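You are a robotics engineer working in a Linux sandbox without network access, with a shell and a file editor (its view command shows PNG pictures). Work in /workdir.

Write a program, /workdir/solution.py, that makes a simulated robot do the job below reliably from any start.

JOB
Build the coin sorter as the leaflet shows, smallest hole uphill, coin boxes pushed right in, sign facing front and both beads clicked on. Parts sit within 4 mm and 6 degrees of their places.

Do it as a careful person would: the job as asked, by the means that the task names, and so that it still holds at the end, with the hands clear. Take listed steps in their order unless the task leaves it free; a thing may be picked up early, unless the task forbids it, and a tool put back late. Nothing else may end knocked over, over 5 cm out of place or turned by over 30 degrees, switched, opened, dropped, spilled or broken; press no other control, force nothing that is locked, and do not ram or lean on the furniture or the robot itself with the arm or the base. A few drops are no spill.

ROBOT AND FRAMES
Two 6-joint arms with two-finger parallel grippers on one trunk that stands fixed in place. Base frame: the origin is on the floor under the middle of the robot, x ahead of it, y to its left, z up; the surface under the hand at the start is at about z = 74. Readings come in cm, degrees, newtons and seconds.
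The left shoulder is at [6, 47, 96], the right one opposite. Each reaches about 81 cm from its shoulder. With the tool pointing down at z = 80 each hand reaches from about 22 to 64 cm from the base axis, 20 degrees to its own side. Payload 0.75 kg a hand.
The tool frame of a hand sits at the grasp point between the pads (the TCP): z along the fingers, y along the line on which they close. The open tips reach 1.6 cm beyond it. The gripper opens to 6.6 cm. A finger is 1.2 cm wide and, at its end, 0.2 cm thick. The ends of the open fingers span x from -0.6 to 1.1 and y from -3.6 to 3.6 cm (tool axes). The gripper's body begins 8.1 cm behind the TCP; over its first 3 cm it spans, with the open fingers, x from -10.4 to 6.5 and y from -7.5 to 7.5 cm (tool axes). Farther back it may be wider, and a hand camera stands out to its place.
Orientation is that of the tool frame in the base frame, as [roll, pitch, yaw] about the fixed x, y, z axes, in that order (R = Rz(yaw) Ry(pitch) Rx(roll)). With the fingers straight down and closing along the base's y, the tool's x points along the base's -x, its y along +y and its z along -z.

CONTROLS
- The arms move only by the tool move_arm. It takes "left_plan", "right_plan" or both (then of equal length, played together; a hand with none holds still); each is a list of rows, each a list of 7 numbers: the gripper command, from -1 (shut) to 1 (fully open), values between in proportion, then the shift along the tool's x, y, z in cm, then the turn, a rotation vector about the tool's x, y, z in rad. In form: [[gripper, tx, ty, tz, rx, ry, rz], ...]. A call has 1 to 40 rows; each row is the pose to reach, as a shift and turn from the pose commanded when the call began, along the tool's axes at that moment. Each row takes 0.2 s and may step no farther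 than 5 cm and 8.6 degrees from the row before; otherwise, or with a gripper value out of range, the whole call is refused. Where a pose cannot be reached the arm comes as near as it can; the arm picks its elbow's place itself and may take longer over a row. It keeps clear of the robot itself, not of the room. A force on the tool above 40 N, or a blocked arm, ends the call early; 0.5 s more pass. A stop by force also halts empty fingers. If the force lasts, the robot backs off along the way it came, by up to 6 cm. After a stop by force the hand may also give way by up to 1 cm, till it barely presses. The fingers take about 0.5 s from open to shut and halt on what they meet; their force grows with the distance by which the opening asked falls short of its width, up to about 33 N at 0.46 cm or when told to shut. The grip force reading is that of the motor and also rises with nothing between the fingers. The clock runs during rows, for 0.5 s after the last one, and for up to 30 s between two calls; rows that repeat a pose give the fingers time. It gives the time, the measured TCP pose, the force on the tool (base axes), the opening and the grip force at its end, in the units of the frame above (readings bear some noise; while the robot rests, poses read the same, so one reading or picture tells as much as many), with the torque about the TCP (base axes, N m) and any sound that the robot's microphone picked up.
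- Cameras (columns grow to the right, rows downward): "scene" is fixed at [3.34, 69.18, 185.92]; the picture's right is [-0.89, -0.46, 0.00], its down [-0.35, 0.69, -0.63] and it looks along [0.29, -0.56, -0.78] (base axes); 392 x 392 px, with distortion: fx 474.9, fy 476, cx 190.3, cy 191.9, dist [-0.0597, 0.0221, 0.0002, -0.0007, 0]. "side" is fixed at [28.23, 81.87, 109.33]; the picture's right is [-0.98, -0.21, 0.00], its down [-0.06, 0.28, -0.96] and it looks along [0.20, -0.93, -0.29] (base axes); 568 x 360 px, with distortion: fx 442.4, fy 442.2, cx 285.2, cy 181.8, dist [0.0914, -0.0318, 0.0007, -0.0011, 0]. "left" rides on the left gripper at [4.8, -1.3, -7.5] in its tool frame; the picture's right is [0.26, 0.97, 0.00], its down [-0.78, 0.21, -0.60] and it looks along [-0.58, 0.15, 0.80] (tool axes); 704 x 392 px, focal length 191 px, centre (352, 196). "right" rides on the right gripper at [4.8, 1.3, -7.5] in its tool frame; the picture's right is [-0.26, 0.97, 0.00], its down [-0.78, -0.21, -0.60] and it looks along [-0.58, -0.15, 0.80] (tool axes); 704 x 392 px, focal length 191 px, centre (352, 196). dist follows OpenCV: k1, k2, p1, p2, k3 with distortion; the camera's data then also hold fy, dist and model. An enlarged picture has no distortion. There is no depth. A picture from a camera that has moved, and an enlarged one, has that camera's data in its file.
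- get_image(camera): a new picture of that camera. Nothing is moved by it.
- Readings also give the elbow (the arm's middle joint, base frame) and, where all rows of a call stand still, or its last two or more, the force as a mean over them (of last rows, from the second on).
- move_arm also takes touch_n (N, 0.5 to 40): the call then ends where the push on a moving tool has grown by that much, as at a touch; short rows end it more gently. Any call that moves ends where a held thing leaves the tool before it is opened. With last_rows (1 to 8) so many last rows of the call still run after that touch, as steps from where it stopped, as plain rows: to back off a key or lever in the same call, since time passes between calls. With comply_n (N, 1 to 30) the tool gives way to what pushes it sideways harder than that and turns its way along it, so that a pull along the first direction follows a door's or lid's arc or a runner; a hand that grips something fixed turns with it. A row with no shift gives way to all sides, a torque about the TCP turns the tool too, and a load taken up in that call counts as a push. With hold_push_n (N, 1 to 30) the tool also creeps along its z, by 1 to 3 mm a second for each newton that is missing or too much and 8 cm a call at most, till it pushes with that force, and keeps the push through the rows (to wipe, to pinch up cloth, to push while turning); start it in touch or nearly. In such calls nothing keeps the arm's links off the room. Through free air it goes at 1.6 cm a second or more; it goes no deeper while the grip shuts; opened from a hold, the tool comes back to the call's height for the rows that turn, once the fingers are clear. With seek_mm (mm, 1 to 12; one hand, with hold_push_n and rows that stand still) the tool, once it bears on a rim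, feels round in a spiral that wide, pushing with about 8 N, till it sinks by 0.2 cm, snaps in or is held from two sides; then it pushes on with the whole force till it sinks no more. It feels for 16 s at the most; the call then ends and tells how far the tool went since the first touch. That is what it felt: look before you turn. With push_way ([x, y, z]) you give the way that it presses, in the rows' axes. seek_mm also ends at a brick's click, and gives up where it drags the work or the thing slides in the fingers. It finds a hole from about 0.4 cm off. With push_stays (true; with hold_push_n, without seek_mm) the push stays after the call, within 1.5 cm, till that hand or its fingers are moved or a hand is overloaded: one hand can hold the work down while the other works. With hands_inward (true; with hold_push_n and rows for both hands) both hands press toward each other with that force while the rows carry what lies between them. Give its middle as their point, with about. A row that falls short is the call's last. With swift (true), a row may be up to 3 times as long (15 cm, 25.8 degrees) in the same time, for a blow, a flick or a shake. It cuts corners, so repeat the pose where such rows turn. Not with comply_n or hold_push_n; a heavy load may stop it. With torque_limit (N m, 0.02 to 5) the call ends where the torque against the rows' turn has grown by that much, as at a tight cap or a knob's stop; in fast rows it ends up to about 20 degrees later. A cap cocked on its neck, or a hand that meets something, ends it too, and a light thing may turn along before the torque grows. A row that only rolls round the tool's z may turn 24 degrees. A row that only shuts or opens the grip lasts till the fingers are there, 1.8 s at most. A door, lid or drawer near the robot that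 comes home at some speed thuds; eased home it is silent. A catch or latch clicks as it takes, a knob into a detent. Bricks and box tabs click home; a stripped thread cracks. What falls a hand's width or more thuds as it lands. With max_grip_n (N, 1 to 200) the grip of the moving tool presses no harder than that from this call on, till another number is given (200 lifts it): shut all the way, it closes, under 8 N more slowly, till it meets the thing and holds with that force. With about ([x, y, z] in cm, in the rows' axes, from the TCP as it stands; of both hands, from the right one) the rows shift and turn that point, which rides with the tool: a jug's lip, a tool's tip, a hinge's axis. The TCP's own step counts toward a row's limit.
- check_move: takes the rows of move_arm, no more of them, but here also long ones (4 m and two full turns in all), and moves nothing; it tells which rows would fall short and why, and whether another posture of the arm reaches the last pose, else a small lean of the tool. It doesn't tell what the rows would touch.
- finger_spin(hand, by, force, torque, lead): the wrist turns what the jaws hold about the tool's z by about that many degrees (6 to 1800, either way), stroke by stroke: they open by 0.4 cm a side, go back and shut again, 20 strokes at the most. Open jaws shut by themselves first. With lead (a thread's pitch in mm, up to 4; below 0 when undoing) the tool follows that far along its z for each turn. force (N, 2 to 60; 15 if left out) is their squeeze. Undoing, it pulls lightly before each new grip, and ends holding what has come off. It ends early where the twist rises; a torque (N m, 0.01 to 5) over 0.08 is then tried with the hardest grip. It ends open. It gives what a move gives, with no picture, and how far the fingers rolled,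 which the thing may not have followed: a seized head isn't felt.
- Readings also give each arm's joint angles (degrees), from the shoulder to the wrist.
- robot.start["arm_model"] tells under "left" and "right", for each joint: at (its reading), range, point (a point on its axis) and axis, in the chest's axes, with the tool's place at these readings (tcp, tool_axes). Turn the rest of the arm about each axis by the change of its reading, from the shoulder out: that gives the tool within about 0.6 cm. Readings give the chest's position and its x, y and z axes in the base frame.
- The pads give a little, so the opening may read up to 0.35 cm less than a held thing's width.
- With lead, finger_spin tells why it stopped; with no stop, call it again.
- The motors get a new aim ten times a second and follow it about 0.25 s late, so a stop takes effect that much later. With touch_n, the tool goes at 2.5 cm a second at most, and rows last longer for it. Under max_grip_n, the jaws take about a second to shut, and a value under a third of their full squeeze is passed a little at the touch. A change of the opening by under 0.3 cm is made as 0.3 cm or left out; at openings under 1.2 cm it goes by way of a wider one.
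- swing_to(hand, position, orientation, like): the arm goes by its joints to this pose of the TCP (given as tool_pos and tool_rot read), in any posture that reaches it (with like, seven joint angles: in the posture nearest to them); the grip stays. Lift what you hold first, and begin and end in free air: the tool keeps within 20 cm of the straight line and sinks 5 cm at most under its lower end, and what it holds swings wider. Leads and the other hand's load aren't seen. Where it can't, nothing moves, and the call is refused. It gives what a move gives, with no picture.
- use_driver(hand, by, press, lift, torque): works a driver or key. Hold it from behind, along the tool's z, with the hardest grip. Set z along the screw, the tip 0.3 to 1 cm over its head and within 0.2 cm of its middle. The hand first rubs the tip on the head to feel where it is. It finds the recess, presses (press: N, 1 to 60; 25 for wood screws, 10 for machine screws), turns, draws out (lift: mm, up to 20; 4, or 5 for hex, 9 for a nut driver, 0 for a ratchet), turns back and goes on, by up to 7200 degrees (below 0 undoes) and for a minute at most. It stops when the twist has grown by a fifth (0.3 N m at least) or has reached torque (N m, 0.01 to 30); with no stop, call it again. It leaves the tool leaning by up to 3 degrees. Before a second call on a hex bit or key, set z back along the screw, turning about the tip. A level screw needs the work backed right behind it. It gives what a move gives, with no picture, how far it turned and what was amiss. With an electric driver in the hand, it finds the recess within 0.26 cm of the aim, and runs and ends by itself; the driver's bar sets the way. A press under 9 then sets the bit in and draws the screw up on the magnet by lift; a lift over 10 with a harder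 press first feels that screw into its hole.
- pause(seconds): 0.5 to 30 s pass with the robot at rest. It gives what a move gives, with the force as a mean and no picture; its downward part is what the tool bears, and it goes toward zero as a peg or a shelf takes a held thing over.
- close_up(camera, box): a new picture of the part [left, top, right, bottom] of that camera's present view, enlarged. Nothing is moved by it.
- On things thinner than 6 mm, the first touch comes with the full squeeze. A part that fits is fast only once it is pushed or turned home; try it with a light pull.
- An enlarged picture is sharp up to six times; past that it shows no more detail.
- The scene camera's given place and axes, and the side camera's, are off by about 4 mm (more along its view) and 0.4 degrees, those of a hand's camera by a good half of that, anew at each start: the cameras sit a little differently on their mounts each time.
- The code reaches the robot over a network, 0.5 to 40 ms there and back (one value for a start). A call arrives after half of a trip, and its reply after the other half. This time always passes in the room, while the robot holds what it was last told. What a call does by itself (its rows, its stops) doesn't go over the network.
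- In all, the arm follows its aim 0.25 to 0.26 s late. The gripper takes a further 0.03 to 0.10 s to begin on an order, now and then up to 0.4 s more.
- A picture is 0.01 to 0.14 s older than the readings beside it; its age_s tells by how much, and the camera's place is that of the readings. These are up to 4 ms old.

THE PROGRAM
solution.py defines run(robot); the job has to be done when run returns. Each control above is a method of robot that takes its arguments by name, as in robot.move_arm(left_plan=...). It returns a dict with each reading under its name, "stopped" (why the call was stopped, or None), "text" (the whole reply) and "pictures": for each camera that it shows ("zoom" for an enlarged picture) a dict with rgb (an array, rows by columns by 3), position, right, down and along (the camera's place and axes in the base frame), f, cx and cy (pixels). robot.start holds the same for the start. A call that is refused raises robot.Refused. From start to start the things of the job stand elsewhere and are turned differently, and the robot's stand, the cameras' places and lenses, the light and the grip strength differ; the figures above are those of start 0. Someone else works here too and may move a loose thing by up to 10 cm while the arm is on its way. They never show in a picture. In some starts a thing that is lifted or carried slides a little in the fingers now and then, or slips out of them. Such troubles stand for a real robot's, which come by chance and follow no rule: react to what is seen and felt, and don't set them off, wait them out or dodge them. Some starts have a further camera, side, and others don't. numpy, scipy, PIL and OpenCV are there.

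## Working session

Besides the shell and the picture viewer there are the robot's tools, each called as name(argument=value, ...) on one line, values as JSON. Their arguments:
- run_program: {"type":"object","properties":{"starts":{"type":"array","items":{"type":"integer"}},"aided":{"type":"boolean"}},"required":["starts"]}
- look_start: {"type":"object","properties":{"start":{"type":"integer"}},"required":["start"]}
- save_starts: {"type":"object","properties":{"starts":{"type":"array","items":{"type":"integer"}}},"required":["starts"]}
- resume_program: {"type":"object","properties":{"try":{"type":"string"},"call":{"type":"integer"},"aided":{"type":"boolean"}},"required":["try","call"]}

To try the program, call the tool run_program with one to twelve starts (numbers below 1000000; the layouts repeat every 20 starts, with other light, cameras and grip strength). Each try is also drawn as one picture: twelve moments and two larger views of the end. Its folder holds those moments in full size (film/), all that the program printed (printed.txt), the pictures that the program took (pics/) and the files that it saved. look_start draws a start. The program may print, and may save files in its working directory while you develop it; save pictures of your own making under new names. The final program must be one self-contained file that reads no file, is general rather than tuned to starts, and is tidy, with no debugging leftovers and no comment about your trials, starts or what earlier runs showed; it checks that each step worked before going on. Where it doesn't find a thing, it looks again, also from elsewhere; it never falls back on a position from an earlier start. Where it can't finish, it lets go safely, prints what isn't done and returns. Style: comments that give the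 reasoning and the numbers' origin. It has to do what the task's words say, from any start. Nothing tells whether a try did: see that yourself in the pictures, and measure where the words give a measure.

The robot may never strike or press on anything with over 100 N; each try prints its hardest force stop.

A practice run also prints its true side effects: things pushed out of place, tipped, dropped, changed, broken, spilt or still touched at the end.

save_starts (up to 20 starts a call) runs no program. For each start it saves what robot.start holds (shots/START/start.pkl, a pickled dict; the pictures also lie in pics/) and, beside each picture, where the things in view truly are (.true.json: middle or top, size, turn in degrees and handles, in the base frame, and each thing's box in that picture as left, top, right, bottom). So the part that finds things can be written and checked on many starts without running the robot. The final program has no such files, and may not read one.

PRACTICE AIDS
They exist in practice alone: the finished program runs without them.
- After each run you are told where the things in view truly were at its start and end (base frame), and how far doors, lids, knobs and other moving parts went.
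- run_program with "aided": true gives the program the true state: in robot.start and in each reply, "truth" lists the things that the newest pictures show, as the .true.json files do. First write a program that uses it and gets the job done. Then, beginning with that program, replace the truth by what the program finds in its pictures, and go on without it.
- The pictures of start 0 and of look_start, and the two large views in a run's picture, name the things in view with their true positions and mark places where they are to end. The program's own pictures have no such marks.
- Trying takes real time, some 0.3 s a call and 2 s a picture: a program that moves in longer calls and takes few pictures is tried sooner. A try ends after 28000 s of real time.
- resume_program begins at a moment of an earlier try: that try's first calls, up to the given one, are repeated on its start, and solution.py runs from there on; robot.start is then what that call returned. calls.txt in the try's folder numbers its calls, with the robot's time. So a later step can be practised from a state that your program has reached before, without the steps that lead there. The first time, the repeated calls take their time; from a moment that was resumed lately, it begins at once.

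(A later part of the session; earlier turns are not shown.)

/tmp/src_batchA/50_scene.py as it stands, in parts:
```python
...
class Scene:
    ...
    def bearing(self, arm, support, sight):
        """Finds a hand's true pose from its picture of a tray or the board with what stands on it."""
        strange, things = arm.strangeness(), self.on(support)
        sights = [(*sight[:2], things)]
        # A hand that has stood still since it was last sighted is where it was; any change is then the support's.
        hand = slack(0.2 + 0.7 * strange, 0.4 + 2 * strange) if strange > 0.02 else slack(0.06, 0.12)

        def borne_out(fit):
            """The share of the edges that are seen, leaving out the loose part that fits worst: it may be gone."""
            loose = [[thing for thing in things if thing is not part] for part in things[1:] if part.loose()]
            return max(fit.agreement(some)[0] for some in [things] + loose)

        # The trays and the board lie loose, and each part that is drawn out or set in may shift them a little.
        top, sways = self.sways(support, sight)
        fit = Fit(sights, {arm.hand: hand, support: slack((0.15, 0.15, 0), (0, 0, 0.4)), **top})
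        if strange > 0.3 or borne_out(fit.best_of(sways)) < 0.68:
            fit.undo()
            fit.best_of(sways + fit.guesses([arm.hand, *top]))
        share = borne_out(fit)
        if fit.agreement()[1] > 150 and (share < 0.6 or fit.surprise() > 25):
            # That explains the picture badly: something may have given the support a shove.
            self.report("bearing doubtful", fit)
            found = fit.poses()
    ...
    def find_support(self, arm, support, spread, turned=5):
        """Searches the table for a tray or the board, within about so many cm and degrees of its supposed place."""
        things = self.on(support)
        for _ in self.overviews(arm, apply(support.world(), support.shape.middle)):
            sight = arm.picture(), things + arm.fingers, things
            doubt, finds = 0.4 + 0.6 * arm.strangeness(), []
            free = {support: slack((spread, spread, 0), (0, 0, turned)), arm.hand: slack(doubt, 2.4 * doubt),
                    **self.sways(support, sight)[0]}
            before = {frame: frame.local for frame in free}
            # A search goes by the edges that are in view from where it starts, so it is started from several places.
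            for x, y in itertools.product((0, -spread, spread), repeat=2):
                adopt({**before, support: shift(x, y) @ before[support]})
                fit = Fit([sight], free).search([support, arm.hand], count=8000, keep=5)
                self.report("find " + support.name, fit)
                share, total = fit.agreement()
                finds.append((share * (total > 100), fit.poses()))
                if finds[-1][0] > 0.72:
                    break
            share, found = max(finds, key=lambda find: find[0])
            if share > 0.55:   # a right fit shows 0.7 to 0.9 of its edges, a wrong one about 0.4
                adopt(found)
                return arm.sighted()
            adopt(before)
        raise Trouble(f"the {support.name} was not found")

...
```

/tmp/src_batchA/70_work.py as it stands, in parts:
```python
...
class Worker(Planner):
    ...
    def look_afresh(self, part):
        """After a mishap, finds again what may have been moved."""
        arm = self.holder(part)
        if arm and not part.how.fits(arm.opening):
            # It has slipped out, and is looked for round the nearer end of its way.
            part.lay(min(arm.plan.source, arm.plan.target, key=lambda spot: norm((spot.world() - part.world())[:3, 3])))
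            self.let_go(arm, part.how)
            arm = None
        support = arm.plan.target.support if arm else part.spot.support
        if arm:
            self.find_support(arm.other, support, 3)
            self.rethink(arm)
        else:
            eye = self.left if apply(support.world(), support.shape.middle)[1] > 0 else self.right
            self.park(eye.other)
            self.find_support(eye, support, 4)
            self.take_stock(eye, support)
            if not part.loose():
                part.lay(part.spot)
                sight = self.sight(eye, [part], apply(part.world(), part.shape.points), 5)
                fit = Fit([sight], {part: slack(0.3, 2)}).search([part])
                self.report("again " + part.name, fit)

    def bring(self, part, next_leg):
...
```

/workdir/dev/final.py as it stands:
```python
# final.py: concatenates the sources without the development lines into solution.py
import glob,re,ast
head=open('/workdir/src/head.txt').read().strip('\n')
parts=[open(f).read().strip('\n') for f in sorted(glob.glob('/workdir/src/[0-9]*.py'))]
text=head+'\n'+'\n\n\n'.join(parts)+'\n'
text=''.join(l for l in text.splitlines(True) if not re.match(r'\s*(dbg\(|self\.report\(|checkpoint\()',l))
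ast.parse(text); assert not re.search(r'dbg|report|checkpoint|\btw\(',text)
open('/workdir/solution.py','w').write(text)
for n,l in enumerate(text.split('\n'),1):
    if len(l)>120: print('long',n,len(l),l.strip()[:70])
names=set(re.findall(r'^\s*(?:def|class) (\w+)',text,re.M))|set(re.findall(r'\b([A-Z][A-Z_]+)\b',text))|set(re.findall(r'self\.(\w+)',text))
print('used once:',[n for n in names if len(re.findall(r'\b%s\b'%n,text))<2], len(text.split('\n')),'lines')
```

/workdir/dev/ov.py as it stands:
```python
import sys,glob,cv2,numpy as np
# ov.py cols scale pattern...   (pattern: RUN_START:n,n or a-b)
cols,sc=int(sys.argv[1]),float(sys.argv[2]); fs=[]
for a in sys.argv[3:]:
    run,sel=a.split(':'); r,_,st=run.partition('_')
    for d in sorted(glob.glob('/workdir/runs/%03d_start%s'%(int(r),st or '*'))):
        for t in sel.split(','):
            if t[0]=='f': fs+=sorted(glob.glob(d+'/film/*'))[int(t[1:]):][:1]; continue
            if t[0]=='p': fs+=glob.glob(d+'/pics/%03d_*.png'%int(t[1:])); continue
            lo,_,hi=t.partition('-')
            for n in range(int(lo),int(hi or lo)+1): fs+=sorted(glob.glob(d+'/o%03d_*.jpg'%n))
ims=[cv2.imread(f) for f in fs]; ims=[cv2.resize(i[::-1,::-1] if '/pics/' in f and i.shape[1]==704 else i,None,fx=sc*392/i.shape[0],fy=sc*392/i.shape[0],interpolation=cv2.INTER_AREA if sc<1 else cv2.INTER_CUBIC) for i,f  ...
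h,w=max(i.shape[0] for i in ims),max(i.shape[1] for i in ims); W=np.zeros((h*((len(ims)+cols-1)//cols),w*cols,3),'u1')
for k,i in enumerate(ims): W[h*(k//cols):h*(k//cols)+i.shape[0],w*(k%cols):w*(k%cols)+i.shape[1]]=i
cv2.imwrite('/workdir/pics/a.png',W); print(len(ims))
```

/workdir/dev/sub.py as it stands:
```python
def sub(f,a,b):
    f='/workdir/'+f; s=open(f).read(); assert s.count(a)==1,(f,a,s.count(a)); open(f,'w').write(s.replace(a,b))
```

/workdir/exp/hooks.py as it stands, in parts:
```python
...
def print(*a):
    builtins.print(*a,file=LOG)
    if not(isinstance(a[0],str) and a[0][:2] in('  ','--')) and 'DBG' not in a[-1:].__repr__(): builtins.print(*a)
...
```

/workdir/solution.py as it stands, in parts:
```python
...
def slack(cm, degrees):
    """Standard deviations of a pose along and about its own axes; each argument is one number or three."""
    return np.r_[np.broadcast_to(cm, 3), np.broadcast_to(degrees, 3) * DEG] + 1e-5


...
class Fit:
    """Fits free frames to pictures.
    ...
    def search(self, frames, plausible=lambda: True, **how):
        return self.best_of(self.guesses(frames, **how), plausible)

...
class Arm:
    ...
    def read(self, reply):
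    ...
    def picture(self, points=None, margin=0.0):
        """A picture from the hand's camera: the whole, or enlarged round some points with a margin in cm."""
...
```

```bash
cd /workdir; for s in 21 24 26 29 30; do echo "## $s"; grep -n "Mishap: the board is not" -B5 -A3 runs/047_start$s/log.txt | cut -c1-170; done
```

```text
## 21
722-  #433 search right bead 0.76/511 left ha[-0.06 0.01 -0.04 -0.87 0.05 1.26] pads[ 0.02 0.02 0.01 0.28 5.46 -0.32] right bead 0.70/119
723-  #434 work right bead 0.85/2796 left ha[ 0.  0.01 0.  -0.03 0.08 -0.11] pads[-0.02 0.03 0.  0.26 -1.13 -0.32] right bead 0.74/124
724-seen [-0.01 -0.05 -0.02 1.6  4.11 -0.14]
725-  #435 bearing doubtful 0.78/649 right h[ 0.05 0.02 0.06 0.42 -0.08 -0.7 ] board[-0.05 -0.14 0.  0.  0.  -0.75]
726-  #436 bearing 0.79/661 right h[ 0.06 -0.  0.05 0.5 -0.08 -0.61] board[-0.09 -0.22 0.  0.  0.  -0.93]
727:Mishap: the board is not where it was.
728-  #437 find board 0.83/687 board[-0.12 -0.21 0.  -0.  -0.  -0.07] right h[-0.01 0.01 0.01 -0.19 0.36 0.04] SWAY -0.09
729-  #438 again right bead 0.00/0 right b[0. 0. 0. 0. 0. 0.]
730-== right bead right lean 50 [0.  0.  1.1] to [ 6.9 -7.5 18.7]
## 24
707-  #423 search sign 0.69/1640 right h[-0.16 0.1  0.05 0.07 0.24 -0.28] pads[ 0.07 -0.02 -0.07 -0.12 0.27 0.2 ] sign 0.69/1388
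708-  #424 work sign 0.79/4188 right h[ 0.03 -0.06 0.05 -0.27 -0.16 -0.01] pads[ 0.01 -0.03 -0.01 -0.29 -0.09 0.24] sign 0.74/1372
709-seen [-0.  0.11 0.07 0.07 -0.02 -0.41]
710-  #425 bearing doubtful 0.62/872 left ha[ 0.15 0.03 0.18 0.08 0.42 -0.09] board[-0.29 -0.15 0.  0.  -0.  0.41]
711-  #426 bearing 0.63/872 left ha[ 0.18 -0.  0.15 0.11 0.43 -0.12] board[-0.35 -0.19 0.  0.  -0.  0.46]
712:Mishap: the board is not where it was.
713-  #427 find board 0.85/674 board[-0.33 -0.15 -0.  -0.  -0.  -0.45] right h[-0.07 0.  -0.14 -0.14 0.01 -0.06] SWAY 0.07
714-  #428 again sign 0.88/289 sign[ 0.05 0.11 0.08 -0.87 1.02 -1.66] sign 0.88/289
715-== sign right lean 60 [ 0.  -4.5  2.8] to [ 6.9   0.   13.78]
## 26
733-  #440 search left bead 0.82/508 left ha[ 0.01 -0.02 -0.01 0.25 0.2 -0.1 ] pads[-0.03 0.05 0.07 0.2 -2.3 -0.2 ] left bead 0.73/189
734-  #441 work left bead 0.87/1455 left ha[ 0.02 -0.06 -0.02 -0.36 -0.27 0.16] pads[ 0.01 0.04 -0.03 0.18 0.78 -0.21] left bead 0.78/186
735-seen [ 0.01 -0.06 0.12 -1.44 -1.19 0.01]
736-  #442 bearing doubtful 0.72/287 right h[ 0.11 0.03 0.29 0.24 0.12 -0.11] board[-0.05 -0.32 0.  0.  0.  0.37]
737-  #443 bearing 0.72/287 right h[ 0.11 0.03 0.29 0.24 0.12 -0.11] board[-0.05 -0.32 0.  0.  0.  0.37]
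738:Mishap: the board is not where it was.
739-  #444 find board 0.86/703 board[-0.08 -0.16 0.  -0.  0.  0.01] right h[ 0.07 0.01 0.23 0.1 -0.26 -0.04] SWAY -0.02
740-  #445 again left bead 0.98/58 left be[ 0.14 0.16 0.09 0.16 -0.03 0.1 ] left bead 0.98/58
741-== left bead left lean 50 [0.  0.  1.1] to [ 6.9  7.5 18.7]
## 29
805-  #481 work sign 0.88/4861 right h[ 0.02 -0.  0.02 -0.03 -0.18 -0.01] pads[ 0.01 -0.01 0.  0.12 0.02 0.17] sign 0.87/1157
806-seen [0.01 0.05 0.04 0.19 0.37 0.05]
807-  #482 bearing 0.87/868 left ha[ 0.07 -0.01 0.08 -0.06 -0.  0.07] board[ 0.03 0.08 0.  0.  0.  -0.05]
808-  #483 bearing doubtful 0.77/1005 left ha[ 0.18 0.02 0.23 0.19 -0.17 -0.15] board[-0.15 -0.03 0.  0.  -0.  0.37]
809-  #484 bearing 0.77/1006 left ha[ 0.19 0.  0.22 0.19 -0.16 -0.15] board[-0.18 -0.04 0.  0.  -0.  0.38]
810:Mishap: the board is not where it was.
811-  #485 find board 0.85/677 board[-0.2 -0.1 -0.  -0.  -0.  0.03] right h[-0.02 0.  -0.02 -0.42 0.52 0.14] SWAY -0.14
812-  #486 again sign 0.86/288 sign[ 0.1  0.12 0.03 -0.7  1.04 -1.24] sign 0.86/288
813-== sign right lean 45 [ 0.  -2.   2.8] to [ 6.9   0.   13.78]
## 30
276-  #163 search ramp 0.79/1034 right h[-0.09 -0.04 0.02 0.11 -0.36 0.13] pads[-0.01 -0.03 -0.01 0.97 0.43 -0.21] ramp 0.85/654
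277-  #164 work ramp 0.79/1989 right h[-0.04 0.  -0.  -0.01 0.03 0.1 ] pads[ 0.  -0.02 -0.01 0.79 -0.04 -0.2 ] ramp 0.86/657
278-seen [ 0.08 0.08 0.03 0.26 -0.34 -0.1 ]
279-  #165 bearing doubtful 0.74/1598 left ha[ 0.1  0.02 0.13 0.38 -0.34 -0.2 ] board[ 0.03 -0.17 0.  0.  0.  0.4 ] SWAY -0.03
280-  #166 bearing 0.74/1607 left ha[ 0.08 -0.  0.14 0.38 -0.34 -0.22] board[ 0.03 -0.2  0.  0.  0.  0.42] SWAY -0.03
281:Mishap: the board is not where it was.
282-  #167 find board 0.79/441 board[ 0.16 -0.33 0.  -0.  0.  0.62] right h[ 0.02 0.02 0.06 0.06 -0.31 0.1 ] SWAY -0.00
283-  #168 again ramp 0.92/448 ramp[ 0.03 0.06 0.01 0.11 -0.42 0.18] ramp 0.92/448
284-== ramp right lean 15 [0.   0.9  0.45] to [0.   1.78 9.09]
--
297-settled -0.020875062768496547 -0.024161812663177466 -0.10811289374322999
298- in 0.6 [-0.   -0.03  0.04]
299- in 0.0 [0.03 0.01 0.03]
300-  #178 bearing doubtful 0.71/1008 left ha[-0.09 -0.01 -0.1 -0.26 0.46 0.15] board[-0.03 0.18 -0.  -0.  -0.  -0.18]
301-  #179 bearing 0.71/1008 left ha[-0.06 -0.  -0.11 -0.26 0.46 0.15] board[-0.03 0.21 -0.  -0.  -0.  -0.19]
302:Mishap: the board is not where it was.
303-  #180 find board 0.53/328 board[-0.61 0.01 0.  0.  -0.  0.02] left ha[ 0.05 0.01 0.13 0.69 0.39 -0.37]
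304-  #181 find board 0.53/322 board[-0.57 3.04 -0.  -0.  -0.  -0.11] left ha[-0.04 -0.04 0.1  0.54 0.64 -0.2 ]
305-  #182 find board 0.54/329 board[-0.67 -2.72 -0.  -0.  -0.  0.01] left ha[ 0.06 0.06 0.01 0.45 0.8 -0.33]
```

```bash
cd /workdir; grep -l "left the tool" runs/*/log.txt runs/*/printed.txt 2>/dev/null | cut -d/ -f2 | sort -u | while read d; do echo "## $d"; grep -h "^==\|TEXT.*left the tool" runs/$d/log.txt 2>/dev/null | grep -B1 "left the tool" | cut -c1-110 | head -8; done; python3 - <<'E'
import numpy as np
M=[eval(l) for l in open('/workdir/runs/047_start29/moves.txt')]
for m in M:
    if 555<=m[1]<=562 or 780<=m[1]<=787: print(m[:5])
E
sed -n '556,562p;780,787p' runs/047_start29/calls.txt
```

```text
## 047_start29
== front rail right lean 20 [ 0.   -7.8   1.67] to [-2.9   0.    7.92]
   TEXT 560 ['stopped in row 11 (right hand): the held thing left the tool; the commanded pose is now the meas
--
== blue box right lean 30 [-5.5  0.   1.7] to [ 0.25 -7.8   0.  ]
   TEXT 784 ['stopped in row 1 (right hand): the held thing left the tool; the commanded pose is now the measu
['right', 555, 0.5, '', 3]
['right', 556, 0.45, '', 1]
['right', 557, 0.0, '', 1]
['right', 561, 0.0, 'front rail', 1]
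['right', 780, 0.0, '', 1]
['right', 783, 0.0, 'blue box', 5]
['right', 785, 0.0, 'blue box', 1]
['right', 787, 0.0, '', 8]
556 972.9 s move_arm
557 974.0 s move_arm
558 975.1 s move_arm
559 975.9 s move_arm
560 979.0 s move_arm
561 980.1 s move_arm
562 981.2 s move_arm
780 1374.8 s move_arm
781 1376.9 s move_arm
782 1377.7 s move_arm
783 1379.6 s move_arm
784 1381.7 s move_arm
785 1382.9 s move_arm
786 1384.0 s move_arm
787 1386.5 s move_arm
```

```bash
cd /workdir; sed -n 302,330p runs/047_start30/log.txt | cut -c1-150; python3 dev/ov.py 2 1 047_30:180,189 047_29:206,315
```

```text
Mishap: the board is not where it was.
  #180 find board 0.53/328 board[-0.61 0.01 0.  0.  -0.  0.02] left ha[ 0.05 0.01 0.13 0.69 0.39 -0.37]
  #181 find board 0.53/322 board[-0.57 3.04 -0.  -0.  -0.  -0.11] left ha[-0.04 -0.04 0.1  0.54 0.64 -0.2 ]
  #182 find board 0.54/329 board[-0.67 -2.72 -0.  -0.  -0.  0.01] left ha[ 0.06 0.06 0.01 0.45 0.8 -0.33]
  #183 find board 0.53/311 board[ 2.15 0.03 0.  0.  -0.  -0.08] left ha[ 0.12 -0.05 0.16 0.83 0.54 -0.3 ]
  #184 find board 0.54/323 board[ 2.29 2.93 0.  -0.  -0.  -0.23] left ha[ 0.  -0.1  0.07 0.67 0.57 -0.14]
  #185 find board 0.54/316 board[ 2.24 -2.9  0.  0.  -0.  -0.21] left ha[ 0.19 -0.  0.15 0.55 0.33 -0.26]
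  #186 find board 0.52/332 board[-3.51 0.18 0.  0.  -0.  0.05] left ha[-0.02 0.08 0.11 0.54 0.63 -0.43]
  #187 find board 0.55/303 board[-3.47 3.03 0.  0.  -0.  0.05] left ha[-0.01 0.03 0.26 0.65 0.32 -0.39]
  #188 find board 0.53/316 board[-3.5 -2.73 0.  0.  -0.  0.02] left ha[ 0.08 0.13 0.16 0.38 0.42 -0.44]
  #189 find board 0.74/416 board[-0.32 0.12 0.  0.  -0.  -0.49] left ha[-0.02 0.  0.01 0.31 0.02 -0.29]
rethink 0.0342699653771179 [0.   1.78 9.09]
stations [array([-15.91,  17.  ,  19.45]), array([ 1.04, 26.2 , 15.57])]
  #190 bearing 0.75/939 left ha[ 0.18 0.17 0.12 0.47 -0.1  0.04] board[-0.03 -0.07 0.  0.  -0.  0.28]
  #191 search ramp 0.81/854 right h[-0.05 0.33 0.04 -0.09 -0.06 0.15] pads[-0.01 -0.04 -0.02 1.05 0.47 0.1 ] ramp 0.84/605
  #192 work ramp 0.79/1756 right h[-0.  0.  0.01 0.03 -0.03 -0.02] pads[ 0.  -0.03 -0.  0.97 -0.02 0.04] ramp 0.84/604
  #193 bearing 0.77/921 left ha[ 0.01 -0.01 0.01 -0.01 0.05 0.02] board[ 0.02 0.03 0.  -0.  -0.  0.02]
  #194 work ramp 0.80/1840 right h[-0.03 -0.01 0.  0.11 -0.02 0.12] pads[-0.  -0.03 0.  0.95 0.  0.03] ramp 0.82/621
settled -0.015782441186787975 0.03971040205674778 0.027798533582462388
 in 0.6 [0.04 0.02 0.09]
 in 0.0 [ 0.01 -0.03  0.03]
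  #195 bearing 0.78/1009 left ha[-0.03 -0.01 -0.04 -0.07 0.13 0.04] board[ 0.02 0.03 -0.  -0.  -0.  -0.04]
  #196 search ramp 0.81/1002 right h[-0.04 0.01 0.01 -0.08 -0.07 0.12] pads[-0.  -0.02 -0.  0.92 0.46 -0.07] ramp 0.83/632
  #197 work ramp 0.80/2004 right h[-0.  0.01 -0.  0.03 0.05 -0.04] pads[-0.  -0.03 0.  0.87 -0.01 0.01] ramp 0.84/626
seen [-0.03 -0.  0.03 -0.12 0.09 0.07]
  #198 bearing 0.77/1685 left ha[ 0.  0.01 0.  0.14 -0.09 -0.08] board[-0.05 -0.04 -0.  0.  -0.  0.21] SWAY -0.01
  #199 bearing 0.78/789 right h[ 0.12 -0.05 0.  -0.23 -0.28 -0.03] board[-0.01 0.01 0.  -0.  -0.  -0.02] SWAY -0.02
  #200 check ramp 0.81/2449 right h[-0.08 0.02 0.01 0.06 0.29 -0.02] ramp[-0.02 0.08 -0.  -0.09 -0.4  0.17] ramp 0.87/831
left at [-0.02 0.08 0.01 -0.08 -0.43 0.09] 0.8661210827115862
4
```

View /workdir/pics/a.png

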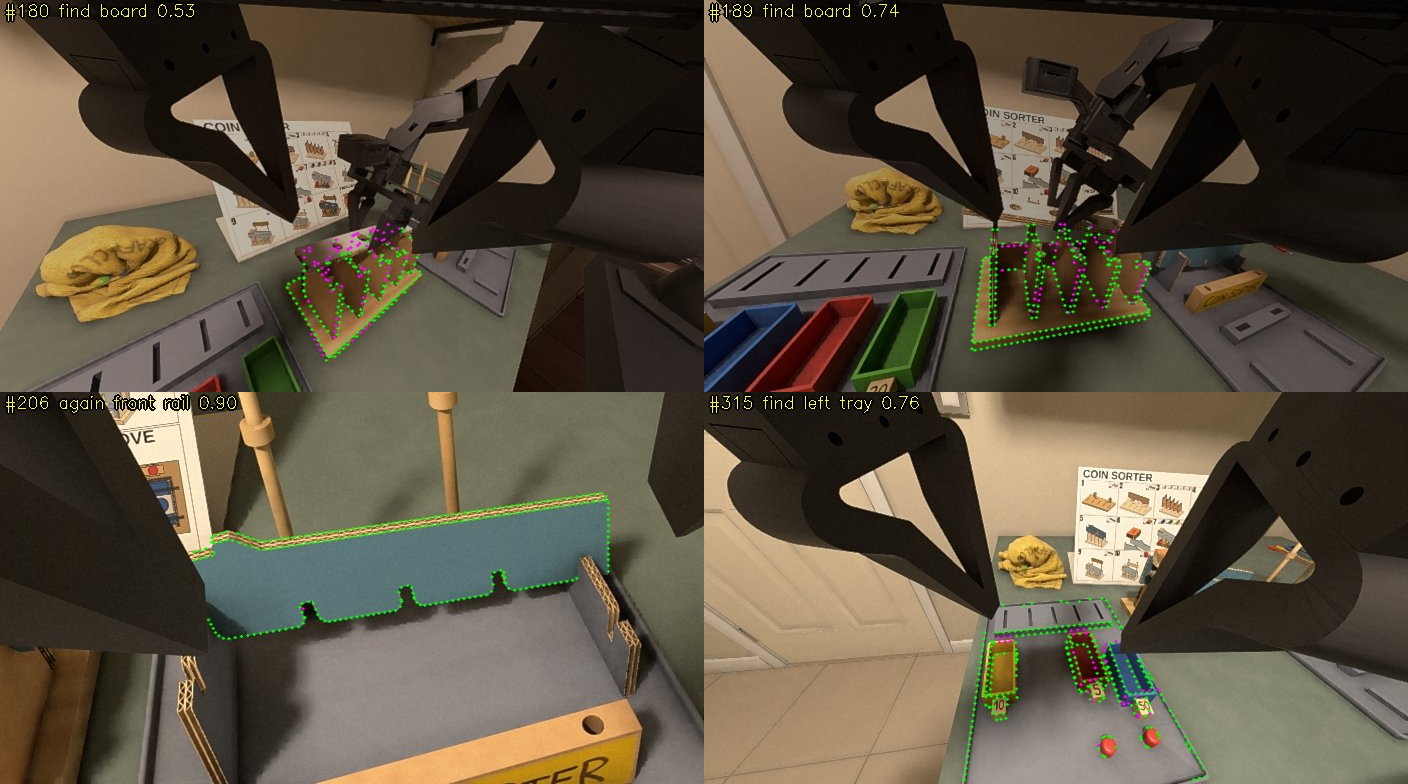

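```bash
cd /workdir; cat > /tmp/ed9.py <<'E'
import sys; sys.path.insert(0,'dev')
from sub import sub
S='src/50_scene.py'
sub(S,'''        hand = slack(0.2 + 0.7 * strange, 0.4 + 2 * strange) if strange > 0.02 else slack(0.06, 0.12)
''','''        hand = slack(0.2 + 0.7 * strange, 0.4 + 2 * strange)
        still = hand if strange > 0.02 else slack(0.06, 0.12)
''')
sub(S,'''        # A hand that has stood still since it was last sighted is where it was; any change is then the support's.
        hand = slack(0.2 + 0.7 * strange, 0.4 + 2 * strange)
''','''        hand = slack(0.2 + 0.7 * strange, 0.4 + 2 * strange)
        # A hand that has stood still since it was last sighted is mostly where it was; a change is then the support's.
''')
sub(S,'''fit = Fit(sights, {arm.hand: hand, support: slack((0.15, 0.15, 0), (0, 0, 0.4)), **top})''','''fit = Fit(sights, {arm.hand: still, support: slack((0.15, 0.15, 0), (0, 0, 0.4)), **top})''')
sub(S,'''            sight = arm.picture(), things + arm.fingers, things
''','''            busy = [arm.other.hand, *arm.other.fingers, arm.other.held] if arm.other.held else []
            sight = arm.picture(), things + arm.fingers + busy, things
''')
E
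python3 /tmp/ed9.py; python3 dev/final.py; python3 -m pyflakes solution.py 2>&1 | head; sed -n '/def bearing/,/def overviews/p' solution.py; cp solution.py /tmp/final_B.py
```

```text
used once: ['INTER_LINEAR', 'TCP', 'MORPH_ELLIPSE', 'RGB', 'BORDER_REPLICATE'] 2303 lines
python3.13: No module named pyflakes
    def bearing(self, arm, support, sight):
        """Finds a hand's true pose from its picture of a tray or the board with what stands on it."""
        strange, things = arm.strangeness(), self.on(support)
        sights = [(*sight[:2], things)]
        hand = slack(0.2 + 0.7 * strange, 0.4 + 2 * strange)
        # A hand that has stood still since it was last sighted is mostly where it was; a change is then the support's.
        still = hand if strange > 0.02 else slack(0.06, 0.12)

        def borne_out(fit):
            """The share of the edges that are seen, leaving out the loose part that fits worst: it may be gone."""
            loose = [[thing for thing in things if thing is not part] for part in things[1:] if part.loose()]
            return max(fit.agreement(some)[0] for some in [things] + loose)

        # The trays and the board lie loose, and each part that is drawn out or set in may shift them a little.
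        top, sways = self.sways(support, sight)
        fit = Fit(sights, {arm.hand: still, support: slack((0.15, 0.15, 0), (0, 0, 0.4)), **top})
        if strange > 0.3 or borne_out(fit.best_of(sways)) < 0.68:
            fit.undo()
            fit.best_of(sways + fit.guesses([arm.hand, *top]))
        share = borne_out(fit)
        if fit.agreement()[1] > 150 and (share < 0.6 or fit.surprise() > 25):
            # That explains the picture badly: something may have given the support a shove.
            found = fit.poses()
            fit.undo()
            shoved = Fit(sights, {arm.hand: hand, support: slack((1.5, 1.5, 0), (0, 0, 5)), **top})
            if borne_out(shoved.search([support, arm.hand, *top], count=5000)) > share - 0.02:
                fit = shoved
            else:
                adopt(found)
        if borne_out(fit) < 0.52 or fit.agreement()[1] < 40 or fit.surprise() > 25:
            fit.undo()
            raise Trouble(f"the {support.name} is not where it was")
        arm.sighted()

    def overviews(self, arm, middle):
```

```bash
cd /workdir; cat > dev/lint.py <<'E'
import ast,builtins
src=open('/workdir/solution.py').read(); tree=ast.parse(src)
top={n.id for n in ast.walk(tree) if isinstance(n,ast.Name) and isinstance(n.ctx,ast.Store)}|{n.name for n in ast.walk(tree) if isinstance(n,(ast.FunctionDef,ast.ClassDef))}|{a.arg for a in ast.walk(tree) if isinstance(a,ast.arg)}|{(a.asname or a.name).split('.')[0] for n in ast.walk(tree) if isinstance(n,(ast.Import,ast.ImportFrom)) for a in n.names}|{h.name for h in ast.walk(tree) if isinstance(h,ast.ExceptHandler)}
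print('undefined',{n.id for n in ast.walk(tree) if isinstance(n,ast.Name) and n.id not in top and not hasattr(builtins,n.id)})
for f in ast.walk(tree):
    if isinstance(f,ast.FunctionDef):
        st={n.id for n in ast.walk(f) if isinstance(n,ast.Name) and isinstance(n.ctx,ast.Store)}|{a.arg for a in f.args.args}
        ld={n.id for n in ast.walk(f) if isinstance(n,ast.Name) and isinstance(n.ctx,ast.Load)}
        if st-ld-{'_','self'}: print(f.name,f.lineno,'unused',st-ld-{'_','self'})
E
python3 dev/lint.py; grep -n -i "start [0-9]\|trial\|earlier run\|layout\|debug" solution.py
```

```text
undefined set()
look_afresh 2146 unused {'fit'}
```

```bash
cd /workdir; python3 - <<'E'
import sys; sys.path.insert(0,'dev')
from sub import sub
sub('src/70_work.py','''                fit = Fit([sight], {part: slack(0.3, 2)}).search([part])
                self.report("again " + part.name, fit)
''','''                Fit([sight], {part: slack(0.3, 2)}).search([part])
''')
E
python3 dev/final.py; python3 dev/lint.py; cp solution.py /tmp/final_B.py; rm -rf /tmp/src_B; cp -r src /tmp/src_B
```

```text
used once: ['INTER_LINEAR', 'RGB', 'MORPH_ELLIPSE', 'BORDER_REPLICATE', 'TCP'] 2303 lines
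undefined set()
```

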